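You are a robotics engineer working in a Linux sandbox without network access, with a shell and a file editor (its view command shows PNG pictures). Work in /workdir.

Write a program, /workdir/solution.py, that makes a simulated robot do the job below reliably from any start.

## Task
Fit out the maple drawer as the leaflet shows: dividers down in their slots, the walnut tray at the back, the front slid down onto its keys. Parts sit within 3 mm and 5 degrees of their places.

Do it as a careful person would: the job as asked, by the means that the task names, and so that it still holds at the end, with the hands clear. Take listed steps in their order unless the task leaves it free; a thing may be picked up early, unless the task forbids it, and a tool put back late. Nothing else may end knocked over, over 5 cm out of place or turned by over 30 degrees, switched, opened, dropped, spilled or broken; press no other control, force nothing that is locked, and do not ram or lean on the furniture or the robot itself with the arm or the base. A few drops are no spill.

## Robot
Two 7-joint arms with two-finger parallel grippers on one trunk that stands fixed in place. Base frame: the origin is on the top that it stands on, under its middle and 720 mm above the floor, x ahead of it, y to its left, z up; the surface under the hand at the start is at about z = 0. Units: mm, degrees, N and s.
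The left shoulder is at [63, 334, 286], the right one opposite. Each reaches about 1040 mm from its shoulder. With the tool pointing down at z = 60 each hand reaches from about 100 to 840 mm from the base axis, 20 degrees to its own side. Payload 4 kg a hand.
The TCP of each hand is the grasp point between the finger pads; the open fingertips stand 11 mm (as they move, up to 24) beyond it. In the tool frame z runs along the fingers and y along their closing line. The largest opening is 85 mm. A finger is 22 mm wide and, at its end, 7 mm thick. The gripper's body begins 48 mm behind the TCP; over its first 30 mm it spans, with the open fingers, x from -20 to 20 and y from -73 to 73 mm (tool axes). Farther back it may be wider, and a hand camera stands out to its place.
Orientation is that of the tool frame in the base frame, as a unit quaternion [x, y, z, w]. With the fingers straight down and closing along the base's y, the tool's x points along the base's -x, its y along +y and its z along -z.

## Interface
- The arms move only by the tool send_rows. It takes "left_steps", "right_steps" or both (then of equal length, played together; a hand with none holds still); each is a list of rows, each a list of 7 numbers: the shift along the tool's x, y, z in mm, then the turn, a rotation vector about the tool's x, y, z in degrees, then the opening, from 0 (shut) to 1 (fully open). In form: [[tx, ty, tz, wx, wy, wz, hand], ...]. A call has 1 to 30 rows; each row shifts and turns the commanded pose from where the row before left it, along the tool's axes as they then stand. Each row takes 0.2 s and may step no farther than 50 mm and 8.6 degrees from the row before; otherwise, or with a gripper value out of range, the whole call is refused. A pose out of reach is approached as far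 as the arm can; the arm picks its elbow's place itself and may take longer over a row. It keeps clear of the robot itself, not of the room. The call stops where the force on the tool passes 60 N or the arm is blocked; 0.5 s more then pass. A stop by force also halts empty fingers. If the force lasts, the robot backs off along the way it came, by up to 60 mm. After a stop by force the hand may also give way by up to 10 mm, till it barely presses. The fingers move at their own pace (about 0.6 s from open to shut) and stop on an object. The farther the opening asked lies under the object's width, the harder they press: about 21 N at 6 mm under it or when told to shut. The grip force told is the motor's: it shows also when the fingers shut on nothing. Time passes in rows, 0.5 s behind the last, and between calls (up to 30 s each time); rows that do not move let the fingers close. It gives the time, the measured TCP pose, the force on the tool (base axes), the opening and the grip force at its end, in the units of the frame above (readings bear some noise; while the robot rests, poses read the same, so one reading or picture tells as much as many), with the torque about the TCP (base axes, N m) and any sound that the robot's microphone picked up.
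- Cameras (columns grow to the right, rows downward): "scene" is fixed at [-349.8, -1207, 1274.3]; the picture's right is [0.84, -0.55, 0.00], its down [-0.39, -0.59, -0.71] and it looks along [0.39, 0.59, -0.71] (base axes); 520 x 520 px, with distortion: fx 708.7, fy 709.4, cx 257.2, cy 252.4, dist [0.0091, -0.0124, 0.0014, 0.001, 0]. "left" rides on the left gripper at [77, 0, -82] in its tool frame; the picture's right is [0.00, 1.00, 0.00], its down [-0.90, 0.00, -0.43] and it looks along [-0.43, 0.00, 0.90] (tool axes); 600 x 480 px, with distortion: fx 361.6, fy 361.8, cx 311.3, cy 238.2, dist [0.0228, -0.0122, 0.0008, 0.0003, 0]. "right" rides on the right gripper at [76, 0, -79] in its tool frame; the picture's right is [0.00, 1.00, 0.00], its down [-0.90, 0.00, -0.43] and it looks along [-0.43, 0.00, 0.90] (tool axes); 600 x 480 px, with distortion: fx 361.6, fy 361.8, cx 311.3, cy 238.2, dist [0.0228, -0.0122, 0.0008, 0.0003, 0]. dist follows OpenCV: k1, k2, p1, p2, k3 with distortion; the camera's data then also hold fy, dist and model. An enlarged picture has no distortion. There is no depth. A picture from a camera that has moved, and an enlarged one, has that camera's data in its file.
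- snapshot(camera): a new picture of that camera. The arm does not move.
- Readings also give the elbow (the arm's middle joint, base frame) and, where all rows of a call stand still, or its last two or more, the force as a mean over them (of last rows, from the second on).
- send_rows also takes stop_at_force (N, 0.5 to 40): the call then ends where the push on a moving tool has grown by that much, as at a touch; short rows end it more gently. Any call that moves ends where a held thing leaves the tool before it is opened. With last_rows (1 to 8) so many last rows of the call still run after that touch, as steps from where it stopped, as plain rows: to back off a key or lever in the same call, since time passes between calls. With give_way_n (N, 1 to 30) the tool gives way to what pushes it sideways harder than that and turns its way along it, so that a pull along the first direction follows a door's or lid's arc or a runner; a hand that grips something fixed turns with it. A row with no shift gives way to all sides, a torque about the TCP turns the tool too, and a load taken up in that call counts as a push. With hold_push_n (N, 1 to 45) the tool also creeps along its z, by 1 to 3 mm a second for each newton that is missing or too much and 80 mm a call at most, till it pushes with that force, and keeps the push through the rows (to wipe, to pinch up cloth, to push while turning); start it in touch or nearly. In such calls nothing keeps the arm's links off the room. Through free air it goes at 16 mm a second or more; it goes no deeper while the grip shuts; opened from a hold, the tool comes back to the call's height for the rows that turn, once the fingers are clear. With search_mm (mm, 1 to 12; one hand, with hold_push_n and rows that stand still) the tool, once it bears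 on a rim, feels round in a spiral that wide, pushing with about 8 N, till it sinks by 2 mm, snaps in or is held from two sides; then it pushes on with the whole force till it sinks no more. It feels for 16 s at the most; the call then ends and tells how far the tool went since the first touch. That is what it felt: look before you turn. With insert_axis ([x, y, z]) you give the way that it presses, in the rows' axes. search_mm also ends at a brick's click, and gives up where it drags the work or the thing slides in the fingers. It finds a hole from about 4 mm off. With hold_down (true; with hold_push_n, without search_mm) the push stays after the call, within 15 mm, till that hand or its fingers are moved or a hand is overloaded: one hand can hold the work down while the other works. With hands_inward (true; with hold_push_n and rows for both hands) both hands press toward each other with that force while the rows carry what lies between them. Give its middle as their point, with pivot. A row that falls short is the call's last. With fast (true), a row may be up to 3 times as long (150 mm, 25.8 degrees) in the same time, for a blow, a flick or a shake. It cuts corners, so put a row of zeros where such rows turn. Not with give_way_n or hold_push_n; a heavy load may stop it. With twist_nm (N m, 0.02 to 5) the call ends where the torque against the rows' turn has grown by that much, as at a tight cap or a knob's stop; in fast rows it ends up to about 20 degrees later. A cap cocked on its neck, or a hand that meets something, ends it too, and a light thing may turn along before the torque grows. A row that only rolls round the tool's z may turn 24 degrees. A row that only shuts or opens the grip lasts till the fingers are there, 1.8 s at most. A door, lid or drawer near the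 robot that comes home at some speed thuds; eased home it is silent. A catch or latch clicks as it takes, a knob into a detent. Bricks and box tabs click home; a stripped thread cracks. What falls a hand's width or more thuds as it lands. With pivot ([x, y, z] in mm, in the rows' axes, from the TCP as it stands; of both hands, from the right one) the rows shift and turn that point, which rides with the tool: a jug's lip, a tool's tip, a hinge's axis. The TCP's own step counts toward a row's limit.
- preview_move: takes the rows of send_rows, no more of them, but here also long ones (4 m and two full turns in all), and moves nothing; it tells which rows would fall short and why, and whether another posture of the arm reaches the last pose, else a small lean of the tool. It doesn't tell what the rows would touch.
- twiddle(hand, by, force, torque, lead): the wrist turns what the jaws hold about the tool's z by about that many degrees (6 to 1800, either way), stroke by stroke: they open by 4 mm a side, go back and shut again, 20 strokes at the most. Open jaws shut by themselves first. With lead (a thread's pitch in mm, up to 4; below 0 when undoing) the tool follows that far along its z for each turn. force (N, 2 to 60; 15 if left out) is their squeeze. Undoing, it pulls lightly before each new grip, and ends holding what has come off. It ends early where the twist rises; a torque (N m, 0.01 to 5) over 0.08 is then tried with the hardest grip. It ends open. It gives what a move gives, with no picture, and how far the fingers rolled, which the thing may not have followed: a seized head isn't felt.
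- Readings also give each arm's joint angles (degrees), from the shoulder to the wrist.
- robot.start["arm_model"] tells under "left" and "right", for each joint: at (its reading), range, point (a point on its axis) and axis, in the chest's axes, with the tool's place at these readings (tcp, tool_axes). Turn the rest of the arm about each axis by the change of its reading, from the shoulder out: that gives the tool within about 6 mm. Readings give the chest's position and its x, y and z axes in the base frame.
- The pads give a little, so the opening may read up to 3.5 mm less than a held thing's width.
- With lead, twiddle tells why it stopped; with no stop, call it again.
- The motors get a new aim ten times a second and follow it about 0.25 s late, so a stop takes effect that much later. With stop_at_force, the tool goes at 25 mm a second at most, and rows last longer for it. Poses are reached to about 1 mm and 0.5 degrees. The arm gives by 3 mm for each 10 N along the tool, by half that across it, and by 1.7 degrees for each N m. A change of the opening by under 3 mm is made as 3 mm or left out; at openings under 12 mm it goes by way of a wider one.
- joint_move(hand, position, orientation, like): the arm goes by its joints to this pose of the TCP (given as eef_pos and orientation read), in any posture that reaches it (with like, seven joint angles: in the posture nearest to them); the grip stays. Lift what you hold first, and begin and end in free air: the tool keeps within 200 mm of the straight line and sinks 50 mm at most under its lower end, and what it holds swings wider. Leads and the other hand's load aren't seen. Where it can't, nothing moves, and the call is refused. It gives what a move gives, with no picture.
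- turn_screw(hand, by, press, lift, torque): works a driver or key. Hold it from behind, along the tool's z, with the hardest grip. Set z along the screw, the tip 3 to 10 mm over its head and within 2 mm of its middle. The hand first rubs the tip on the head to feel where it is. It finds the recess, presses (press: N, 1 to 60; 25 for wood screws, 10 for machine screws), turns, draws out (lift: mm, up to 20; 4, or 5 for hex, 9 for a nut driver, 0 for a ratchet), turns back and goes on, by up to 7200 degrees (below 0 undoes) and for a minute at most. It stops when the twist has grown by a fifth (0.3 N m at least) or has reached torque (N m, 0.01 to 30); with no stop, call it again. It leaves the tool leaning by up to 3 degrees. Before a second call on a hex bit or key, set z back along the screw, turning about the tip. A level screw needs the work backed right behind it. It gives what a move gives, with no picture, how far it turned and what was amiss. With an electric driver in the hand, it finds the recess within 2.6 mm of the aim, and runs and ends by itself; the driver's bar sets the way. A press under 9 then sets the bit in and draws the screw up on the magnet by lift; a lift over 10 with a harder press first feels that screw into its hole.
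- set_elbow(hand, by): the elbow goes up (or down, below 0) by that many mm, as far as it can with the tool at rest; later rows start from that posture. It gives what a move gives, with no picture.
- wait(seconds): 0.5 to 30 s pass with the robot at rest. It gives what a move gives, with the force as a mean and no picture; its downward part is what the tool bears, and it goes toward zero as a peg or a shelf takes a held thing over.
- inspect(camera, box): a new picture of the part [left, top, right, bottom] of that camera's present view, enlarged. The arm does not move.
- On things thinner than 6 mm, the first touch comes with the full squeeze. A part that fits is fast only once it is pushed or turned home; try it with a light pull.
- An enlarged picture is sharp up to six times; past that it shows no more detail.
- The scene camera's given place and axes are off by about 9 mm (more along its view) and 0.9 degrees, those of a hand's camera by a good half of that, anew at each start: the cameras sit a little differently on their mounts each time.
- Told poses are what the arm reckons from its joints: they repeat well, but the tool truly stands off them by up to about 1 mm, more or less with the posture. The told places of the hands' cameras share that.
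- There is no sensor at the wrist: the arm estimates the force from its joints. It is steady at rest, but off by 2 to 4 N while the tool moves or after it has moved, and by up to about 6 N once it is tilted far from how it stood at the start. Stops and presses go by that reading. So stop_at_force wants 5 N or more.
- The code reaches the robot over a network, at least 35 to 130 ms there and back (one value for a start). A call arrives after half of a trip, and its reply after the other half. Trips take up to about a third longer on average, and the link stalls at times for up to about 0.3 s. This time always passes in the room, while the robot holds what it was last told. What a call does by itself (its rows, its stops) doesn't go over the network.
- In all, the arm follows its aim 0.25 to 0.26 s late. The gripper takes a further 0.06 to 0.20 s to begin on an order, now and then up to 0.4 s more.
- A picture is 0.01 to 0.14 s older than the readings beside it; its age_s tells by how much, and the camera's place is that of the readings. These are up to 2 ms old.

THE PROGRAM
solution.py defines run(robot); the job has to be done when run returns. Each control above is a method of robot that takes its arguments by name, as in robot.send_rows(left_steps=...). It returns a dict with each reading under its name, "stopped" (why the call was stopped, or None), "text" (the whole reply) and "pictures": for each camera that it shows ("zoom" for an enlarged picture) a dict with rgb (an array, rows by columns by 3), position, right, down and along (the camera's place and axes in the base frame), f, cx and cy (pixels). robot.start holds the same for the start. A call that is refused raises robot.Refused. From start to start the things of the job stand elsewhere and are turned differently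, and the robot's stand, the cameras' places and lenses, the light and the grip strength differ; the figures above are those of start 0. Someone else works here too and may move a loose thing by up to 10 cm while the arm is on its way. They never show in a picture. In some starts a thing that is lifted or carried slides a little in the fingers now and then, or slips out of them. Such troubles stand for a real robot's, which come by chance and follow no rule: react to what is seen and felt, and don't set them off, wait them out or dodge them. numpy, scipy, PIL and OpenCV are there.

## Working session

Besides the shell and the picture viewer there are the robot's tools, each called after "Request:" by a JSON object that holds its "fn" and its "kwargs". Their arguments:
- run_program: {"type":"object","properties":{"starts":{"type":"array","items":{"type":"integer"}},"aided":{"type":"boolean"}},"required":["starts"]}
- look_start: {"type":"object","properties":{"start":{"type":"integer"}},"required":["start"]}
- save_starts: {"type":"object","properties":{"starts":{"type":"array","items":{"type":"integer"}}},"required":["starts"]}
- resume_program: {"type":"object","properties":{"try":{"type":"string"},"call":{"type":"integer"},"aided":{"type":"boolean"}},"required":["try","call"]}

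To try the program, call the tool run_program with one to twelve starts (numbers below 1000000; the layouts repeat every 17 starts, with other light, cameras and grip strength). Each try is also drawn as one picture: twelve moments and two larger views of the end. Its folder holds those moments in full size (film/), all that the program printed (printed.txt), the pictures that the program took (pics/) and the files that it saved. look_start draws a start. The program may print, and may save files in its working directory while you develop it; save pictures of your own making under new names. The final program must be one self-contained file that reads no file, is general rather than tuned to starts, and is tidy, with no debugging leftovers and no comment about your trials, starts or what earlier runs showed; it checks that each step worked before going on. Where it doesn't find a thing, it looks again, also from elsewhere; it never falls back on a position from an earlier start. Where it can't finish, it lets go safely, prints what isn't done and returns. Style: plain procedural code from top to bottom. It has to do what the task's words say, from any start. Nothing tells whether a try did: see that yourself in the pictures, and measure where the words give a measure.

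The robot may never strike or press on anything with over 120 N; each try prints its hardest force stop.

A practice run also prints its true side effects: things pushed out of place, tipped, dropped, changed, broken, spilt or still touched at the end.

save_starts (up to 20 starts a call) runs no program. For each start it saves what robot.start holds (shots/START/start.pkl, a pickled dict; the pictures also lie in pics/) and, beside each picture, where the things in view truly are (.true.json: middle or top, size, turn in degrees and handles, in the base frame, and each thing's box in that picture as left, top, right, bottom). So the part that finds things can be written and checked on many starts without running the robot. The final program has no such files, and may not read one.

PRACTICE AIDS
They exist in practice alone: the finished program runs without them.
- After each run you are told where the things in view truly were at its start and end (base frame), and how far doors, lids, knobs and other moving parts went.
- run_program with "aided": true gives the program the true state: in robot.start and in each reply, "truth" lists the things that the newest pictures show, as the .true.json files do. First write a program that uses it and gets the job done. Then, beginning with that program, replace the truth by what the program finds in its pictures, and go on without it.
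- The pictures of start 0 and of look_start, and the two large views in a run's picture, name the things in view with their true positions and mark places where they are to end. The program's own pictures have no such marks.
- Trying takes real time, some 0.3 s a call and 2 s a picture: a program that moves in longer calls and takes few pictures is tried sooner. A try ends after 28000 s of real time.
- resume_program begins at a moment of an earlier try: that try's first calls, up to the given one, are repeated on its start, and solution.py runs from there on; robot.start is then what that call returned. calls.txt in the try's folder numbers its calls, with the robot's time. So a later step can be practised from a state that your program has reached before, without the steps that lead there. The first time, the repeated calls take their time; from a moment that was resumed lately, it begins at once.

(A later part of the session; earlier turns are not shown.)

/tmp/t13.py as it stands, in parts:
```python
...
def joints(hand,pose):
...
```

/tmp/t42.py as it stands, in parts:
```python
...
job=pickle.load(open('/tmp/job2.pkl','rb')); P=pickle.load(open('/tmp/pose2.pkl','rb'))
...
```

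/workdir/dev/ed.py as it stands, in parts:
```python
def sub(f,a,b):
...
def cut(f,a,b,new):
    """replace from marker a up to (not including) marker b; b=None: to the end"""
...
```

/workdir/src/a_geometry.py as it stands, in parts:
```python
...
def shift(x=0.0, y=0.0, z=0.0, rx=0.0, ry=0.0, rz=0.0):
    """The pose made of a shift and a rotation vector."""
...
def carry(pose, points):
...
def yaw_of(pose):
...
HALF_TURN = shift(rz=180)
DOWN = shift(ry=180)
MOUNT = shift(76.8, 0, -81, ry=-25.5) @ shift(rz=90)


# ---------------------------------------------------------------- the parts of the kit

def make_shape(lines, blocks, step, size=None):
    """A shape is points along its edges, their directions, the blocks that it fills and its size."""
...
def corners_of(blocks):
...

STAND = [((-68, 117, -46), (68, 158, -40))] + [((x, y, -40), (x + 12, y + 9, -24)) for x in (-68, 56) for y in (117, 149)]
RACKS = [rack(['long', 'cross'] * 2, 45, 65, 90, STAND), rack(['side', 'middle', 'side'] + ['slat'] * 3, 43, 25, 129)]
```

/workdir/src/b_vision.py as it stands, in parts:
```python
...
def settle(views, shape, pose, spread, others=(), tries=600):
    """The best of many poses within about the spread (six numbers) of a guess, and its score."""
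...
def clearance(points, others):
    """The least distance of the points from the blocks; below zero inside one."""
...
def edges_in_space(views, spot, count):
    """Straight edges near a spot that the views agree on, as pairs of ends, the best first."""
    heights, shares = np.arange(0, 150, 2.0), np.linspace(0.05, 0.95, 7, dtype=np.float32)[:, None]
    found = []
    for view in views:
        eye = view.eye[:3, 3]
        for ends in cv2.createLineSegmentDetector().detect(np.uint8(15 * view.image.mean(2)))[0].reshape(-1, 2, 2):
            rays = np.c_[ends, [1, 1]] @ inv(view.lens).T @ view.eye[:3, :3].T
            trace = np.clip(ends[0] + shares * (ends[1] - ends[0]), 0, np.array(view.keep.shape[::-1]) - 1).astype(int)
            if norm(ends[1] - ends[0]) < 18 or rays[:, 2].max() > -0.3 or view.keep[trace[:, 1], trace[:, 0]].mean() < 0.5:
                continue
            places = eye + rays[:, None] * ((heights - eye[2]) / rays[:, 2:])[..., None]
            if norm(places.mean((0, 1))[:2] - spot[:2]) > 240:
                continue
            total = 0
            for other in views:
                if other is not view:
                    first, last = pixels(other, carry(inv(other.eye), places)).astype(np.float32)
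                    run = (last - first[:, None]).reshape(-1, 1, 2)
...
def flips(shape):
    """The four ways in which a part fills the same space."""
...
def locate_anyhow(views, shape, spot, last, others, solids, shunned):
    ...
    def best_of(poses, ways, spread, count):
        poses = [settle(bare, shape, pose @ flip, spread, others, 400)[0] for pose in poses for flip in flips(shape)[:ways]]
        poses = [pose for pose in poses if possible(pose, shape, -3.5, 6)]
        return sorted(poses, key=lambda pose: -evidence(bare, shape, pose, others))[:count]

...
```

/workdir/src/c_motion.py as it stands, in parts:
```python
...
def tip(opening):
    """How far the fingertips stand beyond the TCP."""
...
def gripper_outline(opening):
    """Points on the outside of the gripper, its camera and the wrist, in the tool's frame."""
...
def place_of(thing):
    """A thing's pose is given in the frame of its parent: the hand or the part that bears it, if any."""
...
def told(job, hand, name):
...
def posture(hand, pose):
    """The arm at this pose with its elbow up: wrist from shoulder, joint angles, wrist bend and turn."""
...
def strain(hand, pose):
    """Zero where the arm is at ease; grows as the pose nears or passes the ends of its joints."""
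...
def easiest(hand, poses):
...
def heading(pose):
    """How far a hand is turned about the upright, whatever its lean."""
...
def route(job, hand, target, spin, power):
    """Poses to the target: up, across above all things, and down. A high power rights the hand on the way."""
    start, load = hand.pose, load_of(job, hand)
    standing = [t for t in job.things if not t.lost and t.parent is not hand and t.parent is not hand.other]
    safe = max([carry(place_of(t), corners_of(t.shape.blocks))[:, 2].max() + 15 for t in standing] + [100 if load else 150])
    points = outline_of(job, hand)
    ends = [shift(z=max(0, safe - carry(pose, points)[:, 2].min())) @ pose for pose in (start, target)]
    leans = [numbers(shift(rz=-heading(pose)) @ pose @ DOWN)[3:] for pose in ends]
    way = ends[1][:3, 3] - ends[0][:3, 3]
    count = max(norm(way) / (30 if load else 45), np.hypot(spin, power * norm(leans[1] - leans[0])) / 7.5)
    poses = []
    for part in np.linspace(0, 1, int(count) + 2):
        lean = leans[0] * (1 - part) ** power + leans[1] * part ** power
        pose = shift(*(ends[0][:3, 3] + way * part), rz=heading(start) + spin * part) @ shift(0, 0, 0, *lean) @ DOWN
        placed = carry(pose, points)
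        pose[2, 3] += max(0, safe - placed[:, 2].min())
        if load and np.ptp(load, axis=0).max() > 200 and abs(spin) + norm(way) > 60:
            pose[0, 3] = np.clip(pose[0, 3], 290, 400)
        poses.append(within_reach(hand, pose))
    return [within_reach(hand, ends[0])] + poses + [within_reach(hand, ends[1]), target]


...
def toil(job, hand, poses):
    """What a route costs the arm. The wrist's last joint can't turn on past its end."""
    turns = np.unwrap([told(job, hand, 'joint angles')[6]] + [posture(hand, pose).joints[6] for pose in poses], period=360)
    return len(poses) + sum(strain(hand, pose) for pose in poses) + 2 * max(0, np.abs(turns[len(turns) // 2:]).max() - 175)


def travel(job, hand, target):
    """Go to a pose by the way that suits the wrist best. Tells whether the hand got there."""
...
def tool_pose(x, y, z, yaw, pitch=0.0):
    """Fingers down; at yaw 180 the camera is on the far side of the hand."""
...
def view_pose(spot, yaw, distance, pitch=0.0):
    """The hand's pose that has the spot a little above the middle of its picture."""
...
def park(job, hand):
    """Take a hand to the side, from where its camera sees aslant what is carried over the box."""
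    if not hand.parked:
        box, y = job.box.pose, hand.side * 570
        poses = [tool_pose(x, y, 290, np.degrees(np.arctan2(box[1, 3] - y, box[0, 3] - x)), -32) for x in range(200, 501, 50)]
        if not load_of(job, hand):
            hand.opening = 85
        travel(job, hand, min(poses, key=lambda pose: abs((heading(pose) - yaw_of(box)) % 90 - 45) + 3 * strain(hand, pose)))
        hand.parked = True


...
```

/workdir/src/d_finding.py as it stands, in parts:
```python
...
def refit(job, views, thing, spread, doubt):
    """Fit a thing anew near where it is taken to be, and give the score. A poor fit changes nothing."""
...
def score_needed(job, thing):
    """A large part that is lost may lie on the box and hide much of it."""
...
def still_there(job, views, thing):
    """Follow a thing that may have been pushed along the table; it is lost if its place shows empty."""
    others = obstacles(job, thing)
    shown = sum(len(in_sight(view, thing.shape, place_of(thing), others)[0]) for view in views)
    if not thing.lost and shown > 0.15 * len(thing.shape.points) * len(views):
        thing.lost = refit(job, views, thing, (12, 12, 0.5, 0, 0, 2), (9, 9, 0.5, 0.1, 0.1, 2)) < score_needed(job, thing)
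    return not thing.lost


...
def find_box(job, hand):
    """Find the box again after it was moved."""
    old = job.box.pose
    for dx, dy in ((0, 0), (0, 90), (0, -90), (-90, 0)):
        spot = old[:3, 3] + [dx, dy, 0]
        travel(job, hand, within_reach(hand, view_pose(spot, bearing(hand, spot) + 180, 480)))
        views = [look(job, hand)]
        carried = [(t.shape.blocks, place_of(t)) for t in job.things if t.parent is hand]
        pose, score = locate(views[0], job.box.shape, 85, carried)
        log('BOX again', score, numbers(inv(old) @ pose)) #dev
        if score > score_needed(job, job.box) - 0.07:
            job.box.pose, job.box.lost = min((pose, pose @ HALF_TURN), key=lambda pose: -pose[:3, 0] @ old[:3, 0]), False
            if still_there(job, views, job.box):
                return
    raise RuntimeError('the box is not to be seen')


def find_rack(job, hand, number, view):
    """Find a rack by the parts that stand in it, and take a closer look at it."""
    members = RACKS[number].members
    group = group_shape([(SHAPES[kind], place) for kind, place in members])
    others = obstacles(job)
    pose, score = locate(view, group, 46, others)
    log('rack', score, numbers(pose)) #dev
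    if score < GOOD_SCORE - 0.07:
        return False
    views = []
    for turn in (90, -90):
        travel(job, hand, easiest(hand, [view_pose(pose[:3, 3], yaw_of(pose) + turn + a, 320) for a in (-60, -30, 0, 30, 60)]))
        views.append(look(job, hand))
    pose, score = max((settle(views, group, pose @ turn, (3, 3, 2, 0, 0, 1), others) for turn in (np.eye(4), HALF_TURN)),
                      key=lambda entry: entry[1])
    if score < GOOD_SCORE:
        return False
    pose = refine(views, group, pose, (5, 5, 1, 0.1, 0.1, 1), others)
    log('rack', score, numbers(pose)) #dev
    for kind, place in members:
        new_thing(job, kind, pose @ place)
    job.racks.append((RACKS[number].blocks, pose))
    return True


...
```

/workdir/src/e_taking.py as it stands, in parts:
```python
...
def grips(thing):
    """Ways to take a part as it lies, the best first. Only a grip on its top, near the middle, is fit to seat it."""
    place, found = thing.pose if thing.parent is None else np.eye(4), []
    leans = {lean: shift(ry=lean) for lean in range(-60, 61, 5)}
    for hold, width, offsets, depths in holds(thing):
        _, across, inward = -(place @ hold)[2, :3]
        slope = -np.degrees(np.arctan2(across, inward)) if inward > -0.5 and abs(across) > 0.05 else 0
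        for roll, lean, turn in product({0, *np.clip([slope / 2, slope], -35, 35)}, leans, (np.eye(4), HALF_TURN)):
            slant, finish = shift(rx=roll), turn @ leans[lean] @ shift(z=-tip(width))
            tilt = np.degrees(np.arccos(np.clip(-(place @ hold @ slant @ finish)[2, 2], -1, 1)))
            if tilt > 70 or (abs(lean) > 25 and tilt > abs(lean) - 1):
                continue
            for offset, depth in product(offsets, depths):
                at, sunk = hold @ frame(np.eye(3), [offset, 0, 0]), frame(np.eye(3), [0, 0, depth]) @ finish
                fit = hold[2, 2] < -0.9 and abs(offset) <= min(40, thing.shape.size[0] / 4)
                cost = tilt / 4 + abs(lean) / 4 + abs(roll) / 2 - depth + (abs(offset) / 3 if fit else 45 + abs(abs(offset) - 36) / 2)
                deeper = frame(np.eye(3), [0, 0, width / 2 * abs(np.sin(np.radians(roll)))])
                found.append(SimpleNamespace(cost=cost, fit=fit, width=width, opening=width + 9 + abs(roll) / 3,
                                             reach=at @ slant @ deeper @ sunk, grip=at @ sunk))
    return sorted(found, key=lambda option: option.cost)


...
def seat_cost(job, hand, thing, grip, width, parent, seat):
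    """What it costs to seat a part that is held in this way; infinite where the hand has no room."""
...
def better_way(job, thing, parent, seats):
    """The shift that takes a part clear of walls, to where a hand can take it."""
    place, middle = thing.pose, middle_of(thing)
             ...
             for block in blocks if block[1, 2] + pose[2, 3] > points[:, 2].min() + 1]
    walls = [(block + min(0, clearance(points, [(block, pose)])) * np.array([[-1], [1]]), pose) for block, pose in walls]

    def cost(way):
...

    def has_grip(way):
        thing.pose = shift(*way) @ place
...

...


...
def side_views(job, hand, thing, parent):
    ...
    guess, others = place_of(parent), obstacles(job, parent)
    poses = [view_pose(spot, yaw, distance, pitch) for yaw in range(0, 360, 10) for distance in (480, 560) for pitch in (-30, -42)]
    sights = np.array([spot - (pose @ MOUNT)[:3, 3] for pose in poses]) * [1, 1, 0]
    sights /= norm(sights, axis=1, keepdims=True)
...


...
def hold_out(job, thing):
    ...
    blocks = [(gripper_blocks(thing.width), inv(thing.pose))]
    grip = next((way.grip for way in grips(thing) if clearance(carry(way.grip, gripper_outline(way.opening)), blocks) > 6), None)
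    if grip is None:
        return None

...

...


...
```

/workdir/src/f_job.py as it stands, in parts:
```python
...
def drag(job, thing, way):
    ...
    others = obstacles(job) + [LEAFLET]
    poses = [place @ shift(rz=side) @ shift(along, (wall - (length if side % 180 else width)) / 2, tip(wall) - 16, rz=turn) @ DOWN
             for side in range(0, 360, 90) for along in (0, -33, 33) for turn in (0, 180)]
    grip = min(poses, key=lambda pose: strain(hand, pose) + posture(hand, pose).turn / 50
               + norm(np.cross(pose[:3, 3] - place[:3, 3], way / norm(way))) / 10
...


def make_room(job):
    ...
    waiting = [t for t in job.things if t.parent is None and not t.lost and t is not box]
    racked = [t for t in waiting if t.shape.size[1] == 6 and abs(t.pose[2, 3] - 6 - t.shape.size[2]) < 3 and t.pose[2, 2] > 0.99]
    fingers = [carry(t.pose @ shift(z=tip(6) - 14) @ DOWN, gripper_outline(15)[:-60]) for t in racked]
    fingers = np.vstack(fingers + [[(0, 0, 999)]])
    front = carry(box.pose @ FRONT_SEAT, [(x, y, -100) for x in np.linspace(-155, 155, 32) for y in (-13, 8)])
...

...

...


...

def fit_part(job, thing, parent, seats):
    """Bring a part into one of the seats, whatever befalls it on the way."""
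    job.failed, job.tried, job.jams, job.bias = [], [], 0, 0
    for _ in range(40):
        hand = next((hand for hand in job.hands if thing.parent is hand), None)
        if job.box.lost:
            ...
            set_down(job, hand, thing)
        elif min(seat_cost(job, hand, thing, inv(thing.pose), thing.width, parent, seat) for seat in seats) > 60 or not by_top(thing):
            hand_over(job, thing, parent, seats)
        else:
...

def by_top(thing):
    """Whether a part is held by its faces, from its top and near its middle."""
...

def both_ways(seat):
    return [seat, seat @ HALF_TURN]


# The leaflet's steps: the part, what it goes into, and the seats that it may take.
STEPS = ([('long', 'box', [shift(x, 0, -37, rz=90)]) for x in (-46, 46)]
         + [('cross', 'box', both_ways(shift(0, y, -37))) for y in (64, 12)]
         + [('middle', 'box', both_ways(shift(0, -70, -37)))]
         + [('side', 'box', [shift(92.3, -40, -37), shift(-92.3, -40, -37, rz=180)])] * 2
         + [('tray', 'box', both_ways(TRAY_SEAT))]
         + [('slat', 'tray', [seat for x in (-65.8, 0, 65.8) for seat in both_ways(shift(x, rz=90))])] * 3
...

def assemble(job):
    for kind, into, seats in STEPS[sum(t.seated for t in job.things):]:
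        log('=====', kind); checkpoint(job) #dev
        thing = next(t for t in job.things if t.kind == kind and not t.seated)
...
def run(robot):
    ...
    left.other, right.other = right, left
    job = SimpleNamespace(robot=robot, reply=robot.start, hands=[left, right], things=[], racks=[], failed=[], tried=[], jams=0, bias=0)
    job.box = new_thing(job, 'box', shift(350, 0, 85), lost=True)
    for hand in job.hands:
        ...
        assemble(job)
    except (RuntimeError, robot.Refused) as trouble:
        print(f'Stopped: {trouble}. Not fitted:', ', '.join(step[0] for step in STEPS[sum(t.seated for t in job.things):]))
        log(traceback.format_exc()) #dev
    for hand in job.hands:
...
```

```bash
cd /workdir; python3 - <<'E'
exec(open('dev/ed.py').read())
sub('a_geometry.py','''STAND = [((-68, 117, -46), (68, 158, -40))] + [((x, y, -40), (x + 12, y + 9, -24)) for x in (-68, 56) for y in (117, 149)]
''','''POSTS = [((x, y, -40), (x + 12, y + 9, -24)) for x in (-68, 56) for y in (117, 149)]
STAND = [((-68, 117, -46), (68, 158, -40))] + POSTS
''')
sub('b_vision.py','''            if norm(ends[1] - ends[0]) < 18 or rays[:, 2].max() > -0.3 or view.keep[trace[:, 1], trace[:, 0]].mean() < 0.5:
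''','''            known = view.keep[trace[:, 1], trace[:, 0]].mean() < 0.5
            if known or norm(ends[1] - ends[0]) < 18 or rays[:, 2].max() > -0.3:
''')
sub('b_vision.py','''        poses = [settle(bare, shape, pose @ flip, spread, others, 400)[0] for pose in poses for flip in flips(shape)[:ways]]
''','''        poses = [settle(bare, shape, pose @ flip, spread, others, 400)[0]
                 for pose in poses for flip in flips(shape)[:ways]]
''')
sub('c_motion.py','''    safe = max([carry(place_of(t), corners_of(t.shape.blocks))[:, 2].max() + 15 for t in standing] + [100 if load else 150])
''','''    tops = [carry(place_of(t), corners_of(t.shape.blocks))[:, 2].max() for t in standing]
    safe = max(tops + [85 if load else 135]) + 15
''')
sub('c_motion.py','''    turns = np.unwrap([told(job, hand, 'joint angles')[6]] + [posture(hand, pose).joints[6] for pose in poses], period=360)
    return len(poses) + sum(strain(hand, pose) for pose in poses) + 2 * max(0, np.abs(turns[len(turns) // 2:]).max() - 175)
''','''    turns = [told(job, hand, 'joint angles')[6]] + [posture(hand, pose).joints[6] for pose in poses]
    wound = np.abs(np.unwrap(turns, period=360)[len(turns) // 2:]).max()
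    return len(poses) + sum(strain(hand, pose) for pose in poses) + 2 * max(0, wound - 175)
''')
sub('c_motion.py','''        poses = [tool_pose(x, y, 290, np.degrees(np.arctan2(box[1, 3] - y, box[0, 3] - x)), -32) for x in range(200, 501, 50)]
''','''        poses = [tool_pose(x, y, 290, np.degrees(np.arctan2(box[1, 3] - y, box[0, 3] - x)), -32)
                 for x in range(200, 501, 50)]
        costs = [abs((heading(pose) - yaw_of(box)) % 90 - 45) + 3 * strain(hand, pose) for pose in poses]
''')
sub('c_motion.py','''        travel(job, hand, min(poses, key=lambda pose: abs((heading(pose) - yaw_of(box)) % 90 - 45) + 3 * strain(hand, pose)))
''','''        travel(job, hand, poses[np.argmin(costs)])
''')
sub('d_finding.py','''        thing.lost = refit(job, views, thing, (12, 12, 0.5, 0, 0, 2), (9, 9, 0.5, 0.1, 0.1, 2)) < score_needed(job, thing)
''','''        score = refit(job, views, thing, (12, 12, 0.5, 0, 0, 2), (9, 9, 0.5, 0.1, 0.1, 2))
        thing.lost = score < score_needed(job, thing)
''')
sub('d_finding.py','''            job.box.pose, job.box.lost = min((pose, pose @ HALF_TURN), key=lambda pose: -pose[:3, 0] @ old[:3, 0]), False
''','''            job.box.pose, job.box.lost = pose if pose[:3, 0] @ old[:3, 0] > 0 else pose @ HALF_TURN, False
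''')
sub('d_finding.py','''        travel(job, hand, easiest(hand, [view_pose(pose[:3, 3], yaw_of(pose) + turn + a, 320) for a in (-60, -30, 0, 30, 60)]))
''','''        poses = [view_pose(pose[:3, 3], yaw_of(pose) + turn + aside, 320) for aside in (-60, -30, 0, 30, 60)]
        travel(job, hand, easiest(hand, poses))
''')
sub('d_finding.py','''    pose, score = max((settle(views, group, pose @ turn, (3, 3, 2, 0, 0, 1), others) for turn in (np.eye(4), HALF_TURN)),
''','''    pose, score = max((settle(views, group, way, (3, 3, 2, 0, 0, 1), others) for way in both_ways(pose)),
''')
sub('f_job.py','''def both_ways(seat):
    return [seat, seat @ HALF_TURN]


''','')
sub('a_geometry.py','''MOUNT = shift(76.8, 0, -81, ry=-25.5) @ shift(rz=90)
''','''MOUNT = shift(76.8, 0, -81, ry=-25.5) @ shift(rz=90)


def both_ways(pose):
    return [pose, pose @ HALF_TURN]
''')
sub('e_taking.py','''                cost = tilt / 4 + abs(lean) / 4 + abs(roll) / 2 - depth + (abs(offset) / 3 if fit else 45 + abs(abs(offset) - 36) / 2)
''','''                cost = abs(offset) / 3 if fit else 45 + abs(abs(offset) - 36) / 2
                cost += tilt / 4 + abs(lean) / 4 + abs(roll) / 2 - depth
''')
sub('e_taking.py','''    walls = [(block + min(0, clearance(points, [(block, pose)])) * np.array([[-1], [1]]), pose) for block, pose in walls]
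''','''    overlaps = [max(0, -clearance(points, [wall])) for wall in walls]
    walls = [(block + [[overlap], [-overlap]], pose) for (block, pose), overlap in zip(walls, overlaps)]
''')
sub('e_taking.py','''    poses = [view_pose(spot, yaw, distance, pitch) for yaw in range(0, 360, 10) for distance in (480, 560) for pitch in (-30, -42)]
''','''    poses = [view_pose(spot, *way) for way in product(range(0, 360, 10), (480, 560), (-30, -42))]
''')
sub('e_taking.py','''    grip = next((way.grip for way in grips(thing) if clearance(carry(way.grip, gripper_outline(way.opening)), blocks) > 6), None)
''','''    grip = next((way.grip for way in grips(thing)
                 if clearance(carry(way.grip, gripper_outline(way.opening)), blocks) > 6), None)
''')
sub('f_job.py','''    poses = [place @ shift(rz=side) @ shift(along, (wall - (length if side % 180 else width)) / 2, tip(wall) - 16, rz=turn) @ DOWN
             for side in range(0, 360, 90) for along in (0, -33, 33) for turn in (0, 180)]
''','''    poses = [place @ shift(rz=side) @ shift(along, (wall - span) / 2, tip(wall) - 16, rz=turn) @ DOWN
             for side, span in zip(range(0, 360, 90), (width, length) * 2)
             for along in (0, -33, 33) for turn in (0, 180)]
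''')
sub('f_job.py','''    racked = [t for t in waiting if t.shape.size[1] == 6 and abs(t.pose[2, 3] - 6 - t.shape.size[2]) < 3 and t.pose[2, 2] > 0.99]
''','''    racked = [t for t in waiting
              if t.shape.size[1] == 6 and abs(t.pose[2, 3] - 6 - t.shape.size[2]) < 3 and t.pose[2, 2] > 0.99]
''')
sub('f_job.py','''        elif min(seat_cost(job, hand, thing, inv(thing.pose), thing.width, parent, seat) for seat in seats) > 60 or not by_top(thing):
''','''        elif not well_held(job, hand, thing, parent, seats):
''')
cut('f_job.py','def by_top(thing):',"# The leaflet's steps",'')
sub('f_job.py','''def fit_part(job, thing, parent, seats):''','''def well_held(job, hand, thing, parent, seats):
    """Whether a part is held by its faces, from its top and near its middle, and so that the arm can seat it."""
    grip = inv(thing.pose)
    central = abs(carry(grip, [0, 0, 20])[0]) < min(48, thing.shape.size[0] / 4 + 6)
    cost = min(seat_cost(job, hand, thing, grip, thing.width, parent, seat) for seat in seats)
    return abs(grip[1, 1]) > 0.9 and grip[2, 2] < -0.4 and central and cost <= 60


def fit_part(job, thing, parent, seats):''')
sub('f_job.py','''things=[], racks=[], failed=[], tried=[], jams=0, bias=0)''','''things=[], racks=[],
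                          failed=[], tried=[], jams=0, bias=0)''')
sub('f_job.py','''    except (RuntimeError, robot.Refused) as trouble:
        print(f'Stopped: {trouble}. Not fitted:', ', '.join(step[0] for step in STEPS[sum(t.seated for t in job.things):]))
''','''    except (RuntimeError, ValueError, robot.Refused) as trouble:
        print(f'Stopped: {trouble}. Not fitted:', ', '.join(kind for kind, _, _ in steps_left(job)))
''')
sub('f_job.py','''def assemble(job):
    for kind, into, seats in STEPS[sum(t.seated for t in job.things):]:
''','''def steps_left(job):
    return STEPS[sum(t.seated for t in job.things):]


def assemble(job):
    for kind, into, seats in steps_left(job):
''')
sub('f_job.py','''    """Bring a part into one of the seats, whatever befalls it on the way."""
''','''    """Bring a part into one of the seats, whatever befalls it on the way."""
    # For this part: poses of the hand that failed, places where it was gone for, mishaps while it is held,
    # and the shift along its length that these have called for.
''')
E
python3 dev/build.py final; awk 'length>120' solution.py | wc -l; python3 - <<'E'
import ast,re,builtins
src=open('/workdir/solution.py').read(); t=ast.parse(src)
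names=[n.name for n in t.body if isinstance(n,ast.FunctionDef)]+[x.id for n in t.body if isinstance(n,ast.Assign) for x in n.targets if isinstance(x,ast.Name)]
print('unused',[n for n in names if len(re.findall(r'\b'+n+r'\b',src))<2])
glob_=set(names)|set(dir(builtins))|{a.asname or a.name for n in t.body if isinstance(n,(ast.Import,ast.ImportFrom)) for a in n.names}
for f in t.body:
    if isinstance(f,ast.FunctionDef):
        st={n.id for n in ast.walk(f) if isinstance(n,ast.Name) and isinstance(n.ctx,ast.Store)}|{a.arg for n in ast.walk(f) if isinstance(n,ast.arguments) for a in n.args+[x for x in (n.vararg,n.kwarg) if x]}|{n.name for n in ast.walk(f) if isinstance(n,(ast.FunctionDef,ast.ExceptHandler))}
        ld={n.id for n in ast.walk(f) if isinstance(n,ast.Name) and isinstance(n.ctx,ast.Load)}
        if ld-st-glob_: print(f.name,'UNDEFINED',ld-st-glob_)
exec(src); print('loads')
E
python3 /tmp/t42.py | grep -v "^grip" | head -3; sed -n '/^def run/,$p' solution.py; rm -rf /tmp/src_v6; cp -r src /tmp/src_v6; md5sum solution.py; df -h /workdir | tail -1
```

```text
1555 lines
0
unused []
loads
[ 331.08 -358.95    3.  ] [165.   0.   0.] 5.705921411514282
hold: nudge [165.   0.   0.] -10 -1.0
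10.601752996444702
def run(robot):
    left, right = new_hand('left', 1), new_hand('right', -1)
    left.other, right.other = right, left
    job = SimpleNamespace(robot=robot, reply=robot.start, hands=[left, right], things=[], racks=[],
                          failed=[], tried=[], jams=0, bias=0)
    job.box = new_thing(job, 'box', shift(350, 0, 85), lost=True)
    for hand in job.hands:
        hand.pose = measured(job, hand)
        unwind(job, hand)
    try:
        take_stock(job)
        assemble(job)
    except (RuntimeError, ValueError, robot.Refused) as trouble:
        print(f'Stopped: {trouble}. Not fitted:', ', '.join(kind for kind, _, _ in steps_left(job)))
    for hand in job.hands:
        for thing in job.things:
            if thing.parent is hand:
                set_down(job, hand, thing)
        park(job, hand)
ebf41b0d9da13519941be693530efdec  solution.py
/dev/vda        252G   11G   71G  14% /
```

Request:
{"fn": "run_program", "kwargs": {"starts": [204,205,206,207,208,209,210,211,212,213,214,215], "aided": false}}

```text
start 204: the program ran to its end; ended at 1032 s after 421 calls; force stops 0; side effects: none; picture: runs/024_start204/film.png
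truly, at the start (base frame, mm): maple drawer box middle [384.0, -163.0, 43.0], turned 172.0 degrees; long divider middle [355.0, 50.0, 26.0], turned 0.0 degrees; long divider middle [355.0, 140.0, 26.0], turned 0.0 degrees; cross divider middle [355.0, 95.0, 26.0], turned 0.0 degrees; cross divider middle [355.0, 185.0, 26.0], turned 0.0 degrees; side divider middle [240.0, -515.0, 26.0], turned -90.0 degrees; side divider middle [326.0, -515.0, 26.0], turned -90.0 degrees; middle divider middle [283.0, -515.0, 26.0], turned -90.0 degrees; walnut top tray middle [303.0, -389.0, 17.0], turned 4.0 degrees; walnut slat middle [369.0, -515.0, 20.0], turned -90.0 degrees; walnut slat middle [412.0, -515.0, 20.0], turned -90.0 degrees; walnut slat middle [455.0, -515.0, 20.0], turned -90.0 degrees; sage drawer front middle [355.0, 264.0, 59.0], turned -180.0 degrees; drawer leaflet middle [674.0, -150.0, 133.0], turned -90.0 degrees
truly, at the end (base frame, mm): maple drawer box middle [383.0, -163.0, 43.0], turned 172.0 degrees; long divider middle [428.0, -172.0, 28.0], turned -98.0 degrees; long divider middle [337.0, -160.0, 28.0], turned -98.0 degrees; cross divider middle [381.0, -178.0, 28.0], turned 172.0 degrees; side divider middle [479.0, -139.0, 28.0], turned -8.0 degrees; side divider middle [297.0, -113.0, 28.0], turned 172.0 degrees; middle divider middle [392.0, -96.0, 28.0], turned 172.0 degrees; walnut top tray middle [375.0, -226.0, 65.0], turned 172.0 degrees; walnut slat middle [310.0, -217.0, 67.0], turned -98.0 degrees; walnut slat middle [375.0, -225.0, 67.0], turned -98.0 degrees; walnut slat middle [441.0, -235.0, 67.0], turned -98.0 degrees; sage drawer front middle [402.0, -22.0, 53.0], turned 172.0 degrees

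start 205: the program ran to its end; ended at 926 s after 392 calls; force stops 0; side effects: none; picture: runs/024_start205/film.png
truly, at the start (base frame, mm): maple drawer box middle [375.0, -153.0, 43.0], turned -87.0 degrees; long divider middle [305.0, 50.0, 26.0], turned 0.0 degrees; long divider middle [305.0, 140.0, 26.0], turned 0.0 degrees; cross divider middle [305.0, 95.0, 26.0], turned 0.0 degrees; cross divider middle [305.0, 185.0, 26.0], turned 0.0 degrees; side divider middle [190.0, -515.0, 26.0], turned -90.0 degrees; side divider middle [276.0, -515.0, 26.0], turned -90.0 degrees; middle divider middle [233.0, -515.0, 26.0], turned -90.0 degrees; walnut top tray middle [328.0, -388.0, 17.0], turned 1.0 degrees; walnut slat middle [319.0, -515.0, 20.0], turned -90.0 degrees; walnut slat middle [362.0, -515.0, 20.0], turned -90.0 degrees; walnut slat middle [405.0, -515.0, 20.0], turned -90.0 degrees; sage drawer front middle [305.0, 264.0, 59.0], turned -180.0 degrees; drawer leaflet middle [624.0, -150.0, 133.0], turned -90.0 degrees
truly, at the end (base frame, mm): maple drawer box middle [378.0, -152.0, 43.0], turned -88.0 degrees; long divider middle [379.0, -106.0, 28.0], turned 2.0 degrees; long divider middle [383.0, -198.0, 28.0], turned 2.0 degrees; cross divider middle [445.0, -149.0, 28.0], turned 92.0 degrees; cross divider middle [393.0, -151.0, 28.0], turned -88.0 degrees; side divider middle [337.0, -62.0, 28.0], turned 93.0 degrees; side divider middle [345.0, -246.0, 28.0], turned -88.0 degrees; middle divider middle [311.0, -155.0, 28.0], turned -87.0 degrees; walnut top tray middle [440.0, -149.0, 65.0], turned -88.0 degrees; walnut slat middle [443.0, -215.0, 67.0], turned -178.0 degrees; walnut slat middle [440.0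, -149.0, 67.0], turned -178.0 degrees; walnut slat middle [439.0, -83.0, 67.0], turned -178.0 degrees; sage drawer front middle [236.0, -158.0, 53.0], turned -88.0 degrees

start 206: the program ran to its end; ended at 972 s after 413 calls; force stops 0; side effects: none; picture: runs/024_start206/film.png
truly, at the start (base frame, mm): maple drawer box middle [348.0, -35.0, 43.0], turned -95.0 degrees; long divider middle [355.0, 150.0, 26.0], turned 0.0 degrees; long divider middle [355.0, 240.0, 26.0], turned 0.0 degrees; cross divider middle [355.0, 195.0, 26.0], turned 0.0 degrees; cross divider middle [355.0, 285.0, 26.0], turned 0.0 degrees; side divider middle [240.0, -415.0, 26.0], turned -90.0 degrees; side divider middle [326.0, -415.0, 26.0], turned -90.0 degrees; middle divider middle [283.0, -415.0, 26.0], turned -90.0 degrees; walnut top tray middle [320.0, -279.0, 17.0], turned 0.0 degrees; walnut slat middle [369.0, -415.0, 20.0], turned -90.0 degrees; walnut slat middle [412.0, -415.0, 20.0], turned -90.0 degrees; walnut slat middle [455.0, -415.0, 20.0], turned -90.0 degrees; sage drawer front middle [421.0, 451.0, 53.0], turned 1.0 degrees; drawer leaflet middle [641.0, -26.0, 133.0], turned -99.0 degrees
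truly, at the end (base frame, mm): maple drawer box middle [342.0, -46.0, 43.0], turned -95.0 degrees; long divider middle [349.0, 0.0, 28.0], turned -5.0 degrees; long divider middle [341.0, -92.0, 28.0], turned -5.0 degrees; cross divider middle [357.0, -47.0, 28.0], turned -95.0 degrees; side divider middle [314.0, 50.0, 28.0], turned 85.0 degrees; side divider middle [296.0, -134.0, 28.0], turned -96.0 degrees; middle divider middle [275.0, -39.0, 28.0], turned 85.0 degrees; walnut top tray middle [404.0, -53.0, 65.0], turned -96.0 degrees; walnut slat middle [398.0, -119.0, 67.0], turned 174.0 degrees; walnut slat middle [405.0, -53.0, 67.0], turned 175.0 degrees; walnut slat middle [411.0, 12.0, 67.0], turned 174.0 degrees; sage drawer front middle [200.0, -33.0, 53.0], turned -95.0 degrees

start 207: the program ran to its end; ended at 965 s after 412 calls; force stops 0; side effects: none; picture: runs/024_start207/film.png
truly, at the start (base frame, mm): maple drawer box middle [396.0, -42.0, 43.0], turned -94.0 degrees; long divider middle [355.0, 150.0, 26.0], turned 0.0 degrees; long divider middle [355.0, 240.0, 26.0], turned 0.0 degrees; cross divider middle [355.0, 195.0, 26.0], turned 0.0 degrees; cross divider middle [355.0, 285.0, 26.0], turned 0.0 degrees; side divider middle [240.0, -415.0, 26.0], turned -90.0 degrees; side divider middle [326.0, -415.0, 26.0], turned -90.0 degrees; middle divider middle [283.0, -415.0, 26.0], turned -90.0 degrees; walnut top tray middle [374.0, -291.0, 17.0], turned -2.0 degrees; walnut slat middle [369.0, -415.0, 20.0], turned -90.0 degrees; walnut slat middle [412.0, -415.0, 20.0], turned -90.0 degrees; walnut slat middle [455.0, -415.0, 20.0], turned -90.0 degrees; sage drawer front middle [389.0, 447.0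, 53.0], turned -165.0 degrees; drawer leaflet middle [661.0, -96.0, 133.0], turned -87.0 degrees
truly, at the end (base frame, mm): maple drawer box middle [392.0, -50.0, 43.0], turned -94.0 degrees; long divider middle [398.0, -4.0, 28.0], turned -4.0 degrees; long divider middle [392.0, -96.0, 28.0], turned -4.0 degrees; cross divider middle [407.0, -51.0, 28.0], turned -94.0 degrees; side divider middle [362.0, 44.0, 28.0], turned 86.0 degrees; side divider middle [349.0, -140.0, 28.0], turned -95.0 degrees; middle divider middle [325.0, -45.0, 28.0], turned 86.0 degrees; walnut top tray middle [455.0, -55.0, 65.0], turned -95.0 degrees; walnut slat middle [450.0, -121.0, 67.0], turned 176.0 degrees; walnut slat middle [455.0, -55.0, 67.0], turned 175.0 degrees; walnut slat middle [461.0, 11.0, 67.0], turned 175.0 degrees; sage drawer front middle [250.0, -40.0, 53.0], turned -94.0 degrees

start 208: the program ran to its end; ended at 922 s after 412 calls; force stops 0; side effects: none; picture: runs/024_start208/film.png
truly, at the start (base frame, mm): maple drawer box middle [384.0, -44.0, 43.0], turned 2.0 degrees; long divider middle [355.0, 150.0, 26.0], turned 0.0 degrees; long divider middle [355.0, 240.0, 26.0], turned 0.0 degrees; cross divider middle [355.0, 195.0, 26.0], turned 0.0 degrees; cross divider middle [355.0, 285.0, 26.0], turned 0.0 degrees; side divider middle [240.0, -415.0, 26.0], turned -90.0 degrees; side divider middle [326.0, -415.0, 26.0], turned -90.0 degrees; middle divider middle [283.0, -415.0, 26.0], turned -90.0 degrees; walnut top tray middle [329.0, -248.0, 17.0], turned 0.0 degrees; walnut slat middle [369.0, -415.0, 20.0], turned -90.0 degrees; walnut slat middle [412.0, -415.0, 20.0], turned -90.0 degrees; walnut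 slat middle [455.0, -415.0, 20.0], turned -90.0 degrees; sage drawer front middle [362.0, 460.0, 53.0], turned 11.0 degrees; drawer leaflet middle [665.0, -7.0, 133.0], turned -88.0 degrees
truly, at the end (base frame, mm): maple drawer box middle [384.0, -44.0, 43.0], turned 2.0 degrees; long divider middle [338.0, -43.0, 28.0], turned 92.0 degrees; long divider middle [430.0, -40.0, 28.0], turned 92.0 degrees; cross divider middle [383.0, -29.0, 28.0], turned -178.0 degrees; side divider middle [478.0, -78.0, 28.0], turned 3.0 degrees; side divider middle [293.0, -85.0, 28.0], turned -178.0 degrees; middle divider middle [387.0, -111.0, 28.0], turned 2.0 degrees; walnut top tray middle [383.0, 19.0, 65.0], turned 3.0 degrees; walnut slat middle [317.0, 16.0, 67.0], turned -87.0 degrees; walnut slat middle [383.0, 20.0, 67.0], turned -87.0 degrees; walnut slat middle [449.0, 23.0, 67.0], turned -87.0 degrees; sage drawer front middle [389.0, -187.0, 53.0], turned 2.0 degrees

start 209: the program ran to its end; ended at 943 s after 404 calls; force stops 0; side effects: none; picture: runs/024_start209/film.png
truly, at the start (base frame, mm): maple drawer box middle [270.0, -52.0, 43.0], turned 180.0 degrees; long divider middle [355.0, 150.0, 26.0], turned 0.0 degrees; long divider middle [355.0, 240.0, 26.0], turned 0.0 degrees; cross divider middle [355.0, 195.0, 26.0], turned 0.0 degrees; cross divider middle [355.0, 285.0, 26.0], turned 0.0 degrees; side divider middle [240.0, -415.0, 26.0], turned -90.0 degrees; side divider middle [326.0, -415.0, 26.0], turned -90.0 degrees; middle divider middle [283.0, -415.0, 26.0], turned -90.0 degrees; walnut top tray middle [353.0, -285.0, 17.0], turned -2.0 degrees; walnut slat middle [369.0, -415.0, 20.0], turned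 -90.0 degrees; walnut slat middle [412.0, -415.0, 20.0], turned -90.0 degrees; walnut slat middle [455.0, -415.0, 20.0], turned -90.0 degrees; sage drawer front middle [355.0, 363.0, 59.0], turned 180.0 degrees; drawer leaflet middle [636.0, -103.0, 133.0], turned -94.0 degrees
truly, at the end (base frame, mm): maple drawer box middle [272.0, -53.0, 43.0], turned 180.0 degrees; long divider middle [318.0, -56.0, 28.0], turned -90.0 degrees; long divider middle [226.0, -55.0, 28.0], turned -90.0 degrees; cross divider middle [272.0, -68.0, 28.0], turned 179.0 degrees; side divider middle [365.0, -16.0, 28.0], turned 0.0 degrees; side divider middle [180.0, -15.0, 28.0], turned 179.0 degrees; middle divider middle [273.0, 14.0, 28.0], turned 0.0 degrees; walnut top tray middle [273.0, -116.0, 65.0], turned 180.0 degrees; walnut slat middle [207.0, -116.0, 67.0], turned -90.0 degrees; walnut slat middle [272.0, -116.0, 67.0], turned -90.0 degrees; walnut slat middle [339.0, -116.0, 67.0], turned -90.0 degrees; sage drawer front middle [274.0, 90.0, 53.0], turned 180.0 degrees

start 210: the program ran to its end; ended at 951 s after 396 calls; force stops 0; side effects: none; picture: runs/024_start210/film.png
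truly, at the start (base frame, mm): maple drawer box middle [376.0, -82.0, 43.0], turned -175.0 degrees; long divider middle [355.0, 100.0, 26.0], turned 0.0 degrees; long divider middle [355.0, 190.0, 26.0], turned 0.0 degrees; cross divider middle [355.0, 145.0, 26.0], turned 0.0 degrees; cross divider middle [355.0, 235.0, 26.0], turned 0.0 degrees; side divider middle [240.0, -465.0, 26.0], turned -90.0 degrees; side divider middle [326.0, -465.0, 26.0], turned -90.0 degrees; middle divider middle [283.0, -465.0, 26.0], turned -90.0 degrees; walnut top tray middle [331.0, -324.0, 17.0], turned 8.0 degrees; walnut slat middle [369.0, -465.0, 20.0], turned -90.0 degrees; walnut slat middle [412.0, -465.0, 20.0], turned -90.0 degrees; walnut slat middle [455.0, -465.0, 20.0], turned -90.0 degrees; sage drawer front middle [349.0, 376.0, 53.0], turned 6.0 degrees; drawer leaflet middle [663.0, -143.0, 133.0], turned -88.0 degrees
truly, at the end (base frame, mm): maple drawer box middle [377.0, -82.0, 43.0], turned -175.0 degrees; long divider middle [423.0, -81.0, 28.0], turned -85.0 degrees; long divider middle [331.0, -90.0, 28.0], turned -85.0 degrees; cross divider middle [378.0, -97.0, 28.0], turned -175.0 degrees; side divider middle [465.0, -37.0, 28.0], turned 5.0 degrees; side divider middle [281.0, -54.0, 28.0], turned -175.0 degrees; middle divider middle [370.0, -15.0, 28.0], turned -174.0 degrees; walnut top tray middle [384.0, -146.0, 65.0], turned 5.0 degrees; walnut slat middle [318.0, -151.0, 67.0], turned -84.0 degrees; walnut slat middle [384.0, -145.0, 67.0], turned -84.0 degrees; walnut slat middle [450.0, -140.0, 67.0], turned -84.0 degrees; sage drawer front middle [363.0, 60.0, 53.0], turned -175.0 degrees

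start 211: the program ran to its end; ended at 1047 s after 452 calls; force stops 0; side effects: none; picture: runs/024_start211/film.png
truly, at the start (base frame, mm): maple drawer box middle [371.0, -31.0, 43.0], turned -165.0 degrees; long divider middle [355.0, 150.0, 26.0], turned 0.0 degrees; long divider middle [355.0, 240.0, 26.0], turned 0.0 degrees; cross divider middle [355.0, 195.0, 26.0], turned 0.0 degrees; cross divider middle [355.0, 285.0, 26.0], turned 0.0 degrees; side divider middle [240.0, -415.0, 26.0], turned -90.0 degrees; side divider middle [326.0, -415.0, 26.0], turned -90.0 degrees; middle divider middle [283.0, -415.0, 26.0], turned -90.0 degrees; walnut top tray middle [276.0, -288.0, 17.0], turned -4.0 degrees; walnut slat middle [369.0, -415.0, 20.0], turned -90.0 degrees; walnut slat middle [412.0, -415.0, 20.0], turned -90.0 degrees; walnut slat middle [455.0, -415.0, 20.0], turned -90.0 degrees; sage drawer front middle [355.0, 363.0, 59.0], turned 180.0 degrees; drawer leaflet middle [674.0, -50.0, 133.0], turned -90.0 degrees
truly, at the end (base frame, mm): maple drawer box middle [372.0, -41.0, 43.0], turned -165.0 degrees; long divider middle [417.0, -32.0, 28.0], turned -75.0 degrees; long divider middle [328.0, -56.0, 28.0], turned -75.0 degrees; cross divider middle [376.0, -56.0, 28.0], turned -165.0 degrees; side divider middle [451.0, 19.0, 28.0], turned 16.0 degrees; side divider middle [272.0, -30.0, 28.0], turned -165.0 degrees; middle divider middle [354.0, 23.0, 28.0], turned 15.0 degrees; walnut top tray middle [388.0, -103.0, 65.0], turned -165.0 degrees; walnut slat middle [324.0, -120.0, 67.0], turned -74.0 degrees; walnut slat middle [388.0, -103.0, 67.0], turned -75.0 degrees; walnut slat middle [452.0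, -86.0, 67.0], turned -75.0 degrees; sage drawer front middle [334.0, 96.0, 53.0], turned -165.0 degrees

start 212: the program ran to its end; ended at 1027 s after 440 calls; force stops 0; side effects: none; picture: runs/024_start212/film.png
truly, at the start (base frame, mm): maple drawer box middle [366.0, -30.0, 43.0], turned -86.0 degrees; long divider middle [355.0, 150.0, 26.0], turned 0.0 degrees; long divider middle [355.0, 240.0, 26.0], turned 0.0 degrees; cross divider middle [355.0, 195.0, 26.0], turned 0.0 degrees; cross divider middle [355.0, 285.0, 26.0], turned 0.0 degrees; side divider middle [240.0, -415.0, 26.0], turned -90.0 degrees; side divider middle [326.0, -415.0, 26.0], turned -90.0 degrees; middle divider middle [283.0, -415.0, 26.0], turned -90.0 degrees; walnut top tray middle [409.0, -285.0, 17.0], turned -3.0 degrees; walnut slat middle [369.0, -415.0, 20.0], turned -90.0 degrees; walnut slat middle [412.0, -415.0, 20.0], turned -90.0 degrees; walnut slat middle [455.0, -415.0, 20.0], turned -90.0 degrees; sage drawer front middle [355.0, 363.0, 59.0], turned 180.0 degrees; drawer leaflet middle [657.0, 41.0, 133.0], turned -84.0 degrees
truly, at the end (base frame, mm): maple drawer box middle [361.0, -44.0, 43.0], turned -85.0 degrees; long divider middle [360.0, 2.0, 28.0], turned 4.0 degrees; long divider middle [367.0, -90.0, 28.0], turned 5.0 degrees; cross divider middle [376.0, -43.0, 28.0], turned -85.0 degrees; side divider middle [316.0, 45.0, 28.0], turned 95.0 degrees; side divider middle [332.0, -139.0, 28.0], turned -86.0 degrees; middle divider middle [294.0, -49.0, 28.0], turned 95.0 degrees; walnut top tray middle [423.0, -40.0, 65.0], turned -86.0 degrees; walnut slat middle [429.0, -106.0, 67.0], turned -176.0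 degrees; walnut slat middle [423.0, -40.0, 67.0], turned -175.0 degrees; walnut slat middle [418.0, 26.0, 67.0], turned -175.0 degrees; sage drawer front middle [219.0, -55.0, 53.0], turned -86.0 degrees

start 213: the program ran to its end; ended at 1166 s after 503 calls; force stops 1, the hardest at 60 N; side effects: none; picture: runs/024_start213/film.png
truly, at the start (base frame, mm): maple drawer box middle [328.0, 47.0, 43.0], turned 0.0 degrees; long divider middle [355.0, 200.0, 26.0], turned 0.0 degrees; long divider middle [355.0, 290.0, 26.0], turned 0.0 degrees; cross divider middle [355.0, 245.0, 26.0], turned 0.0 degrees; cross divider middle [355.0, 335.0, 26.0], turned 0.0 degrees; side divider middle [240.0, -365.0, 26.0], turned -90.0 degrees; side divider middle [326.0, -365.0, 26.0], turned -90.0 degrees; middle divider middle [283.0, -365.0, 26.0], turned -90.0 degrees; walnut top tray middle [300.0, -193.0, 17.0], turned -7.0 degrees; walnut slat middle [369.0, -365.0, 20.0], turned -90.0 degrees; walnut slat middle [412.0, -365.0, 20.0], turned -90.0 degrees; walnut slat middle [455.0, -365.0, 20.0], turned -90.0 degrees; sage drawer front middle [355.0, 413.0, 59.0], turned 180.0 degrees; drawer leaflet middle [657.0, 121.0, 133.0], turned -89.0 degrees
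truly, at the end (base frame, mm): maple drawer box middle [327.0, 28.0, 43.0], turned 0.0 degrees; long divider middle [282.0, 30.0, 28.0], turned 90.0 degrees; long divider middle [374.0, 31.0, 28.0], turned 90.0 degrees; cross divider middle [327.0, 43.0, 28.0], turned 0.0 degrees; side divider middle [420.0, -9.0, 28.0], turned 0.0 degrees; side divider middle [236.0, -10.0, 28.0], turned 180.0 degrees; middle divider middle [328.0, -39.0, 28.0], turned 0.0 degrees; walnut top tray middle [329.0, 90.0, 65.0], turned 0.0 degrees; walnut slat middle [263.0, 90.0, 67.0], turned -90.0 degrees; walnut slat middle [329.0, 90.0, 67.0], turned -90.0 degrees; walnut slat middle [395.0, 90.0, 67.0], turned -90.0 degrees; sage drawer front middle [328.0, -114.0, 53.0], turned 0.0 degrees

start 214: the program ran to its end; ended at 998 s after 421 calls; force stops 0; side effects: none; picture: runs/024_start214/film.png
truly, at the start (base frame, mm): maple drawer box middle [359.0, -57.0, 43.0], turned -88.0 degrees; long divider middle [355.0, 150.0, 26.0], turned 0.0 degrees; long divider middle [355.0, 240.0, 26.0], turned 0.0 degrees; cross divider middle [355.0, 195.0, 26.0], turned 0.0 degrees; cross divider middle [355.0, 285.0, 26.0], turned 0.0 degrees; side divider middle [240.0, -415.0, 26.0], turned -90.0 degrees; side divider middle [326.0, -415.0, 26.0], turned -90.0 degrees; middle divider middle [283.0, -415.0, 26.0], turned -90.0 degrees; walnut top tray middle [355.0, -291.0, 17.0], turned 2.0 degrees; walnut slat middle [369.0, -415.0, 20.0], turned -90.0 degrees; walnut slat middle [412.0, -415.0, 20.0], turned -90.0 degrees; walnut slat middle [455.0, -415.0, 20.0], turned -90.0 degrees; sage drawer front middle [482.0, 484.0, 53.0], turned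 161.0 degrees; drawer leaflet middle [641.0, -68.0, 133.0], turned -82.0 degrees
truly, at the end (base frame, mm): maple drawer box middle [359.0, -56.0, 43.0], turned -88.0 degrees; long divider middle [360.0, -10.0, 28.0], turned 2.0 degrees; long divider middle [364.0, -102.0, 28.0], turned 2.0 degrees; cross divider middle [374.0, -56.0, 28.0], turned -88.0 degrees; side divider middle [319.0, 35.0, 28.0], turned 92.0 degrees; side divider middle [326.0, -150.0, 28.0], turned -88.0 degrees; middle divider middle [292.0, -59.0, 28.0], turned 92.0 degrees; walnut top tray middle [422.0, -54.0, 65.0], turned -88.0 degrees; walnut slat middle [424.0, -121.0, 67.0], turned 2.0 degrees; walnut slat middle [422.0, -54.0, 67.0], turned -178.0 degrees; walnut slat middle [420.0, 12.0, 67.0], turned -178.0 degrees; sage drawer front middle [217.0, -62.0, 53.0], turned -88.0 degrees

start 215: the program ran to its end; ended at 1141 s after 480 calls; force stops 0; side effects: none; picture: runs/024_start215/film.png
truly, at the start (base frame, mm): maple drawer box middle [323.0, -108.0, 43.0], turned -177.0 degrees; long divider middle [355.0, 50.0, 26.0], turned 0.0 degrees; long divider middle [355.0, 140.0, 26.0], turned 0.0 degrees; cross divider middle [355.0, 95.0, 26.0], turned 0.0 degrees; cross divider middle [355.0, 185.0, 26.0], turned 0.0 degrees; side divider middle [240.0, -515.0, 26.0], turned -90.0 degrees; side divider middle [326.0, -515.0, 26.0], turned -90.0 degrees; middle divider middle [283.0, -515.0, 26.0], turned -90.0 degrees; walnut top tray middle [274.0, -332.0, 17.0], turned -4.0 degrees; walnut slat middle [369.0, -515.0, 20.0], turned -90.0 degrees; walnut slat middle [412.0, -515.0, 20.0], turned -90.0 degrees; walnut slat middle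 [455.0, -515.0, 20.0], turned -90.0 degrees; sage drawer front middle [285.0, 337.0, 53.0], turned 176.0 degrees; drawer leaflet middle [638.0, -99.0, 133.0], turned -94.0 degrees
truly, at the end (base frame, mm): maple drawer box middle [325.0, -125.0, 43.0], turned -177.0 degrees; long divider middle [371.0, -125.0, 28.0], turned -87.0 degrees; long divider middle [279.0, -130.0, 28.0], turned -87.0 degrees; cross divider middle [326.0, -140.0, 28.0], turned -177.0 degrees; side divider middle [231.0, -92.0, 28.0], turned -178.0 degrees; side divider middle [416.0, -84.0, 28.0], turned 3.0 degrees; middle divider middle [322.0, -58.0, 28.0], turned 3.0 degrees; walnut top tray middle [329.0, -187.0, 65.0], turned -177.0 degrees; walnut slat middle [263.0, -191.0, 67.0], turned -88.0 degrees; walnut slat middle [329.0, -188.0, 67.0], turned -87.0 degrees; walnut slat middle [395.0, -184.0, 67.0], turned -87.0 degrees; sage drawer front middle [318.0, 18.0, 53.0], turned -177.0 degrees
```

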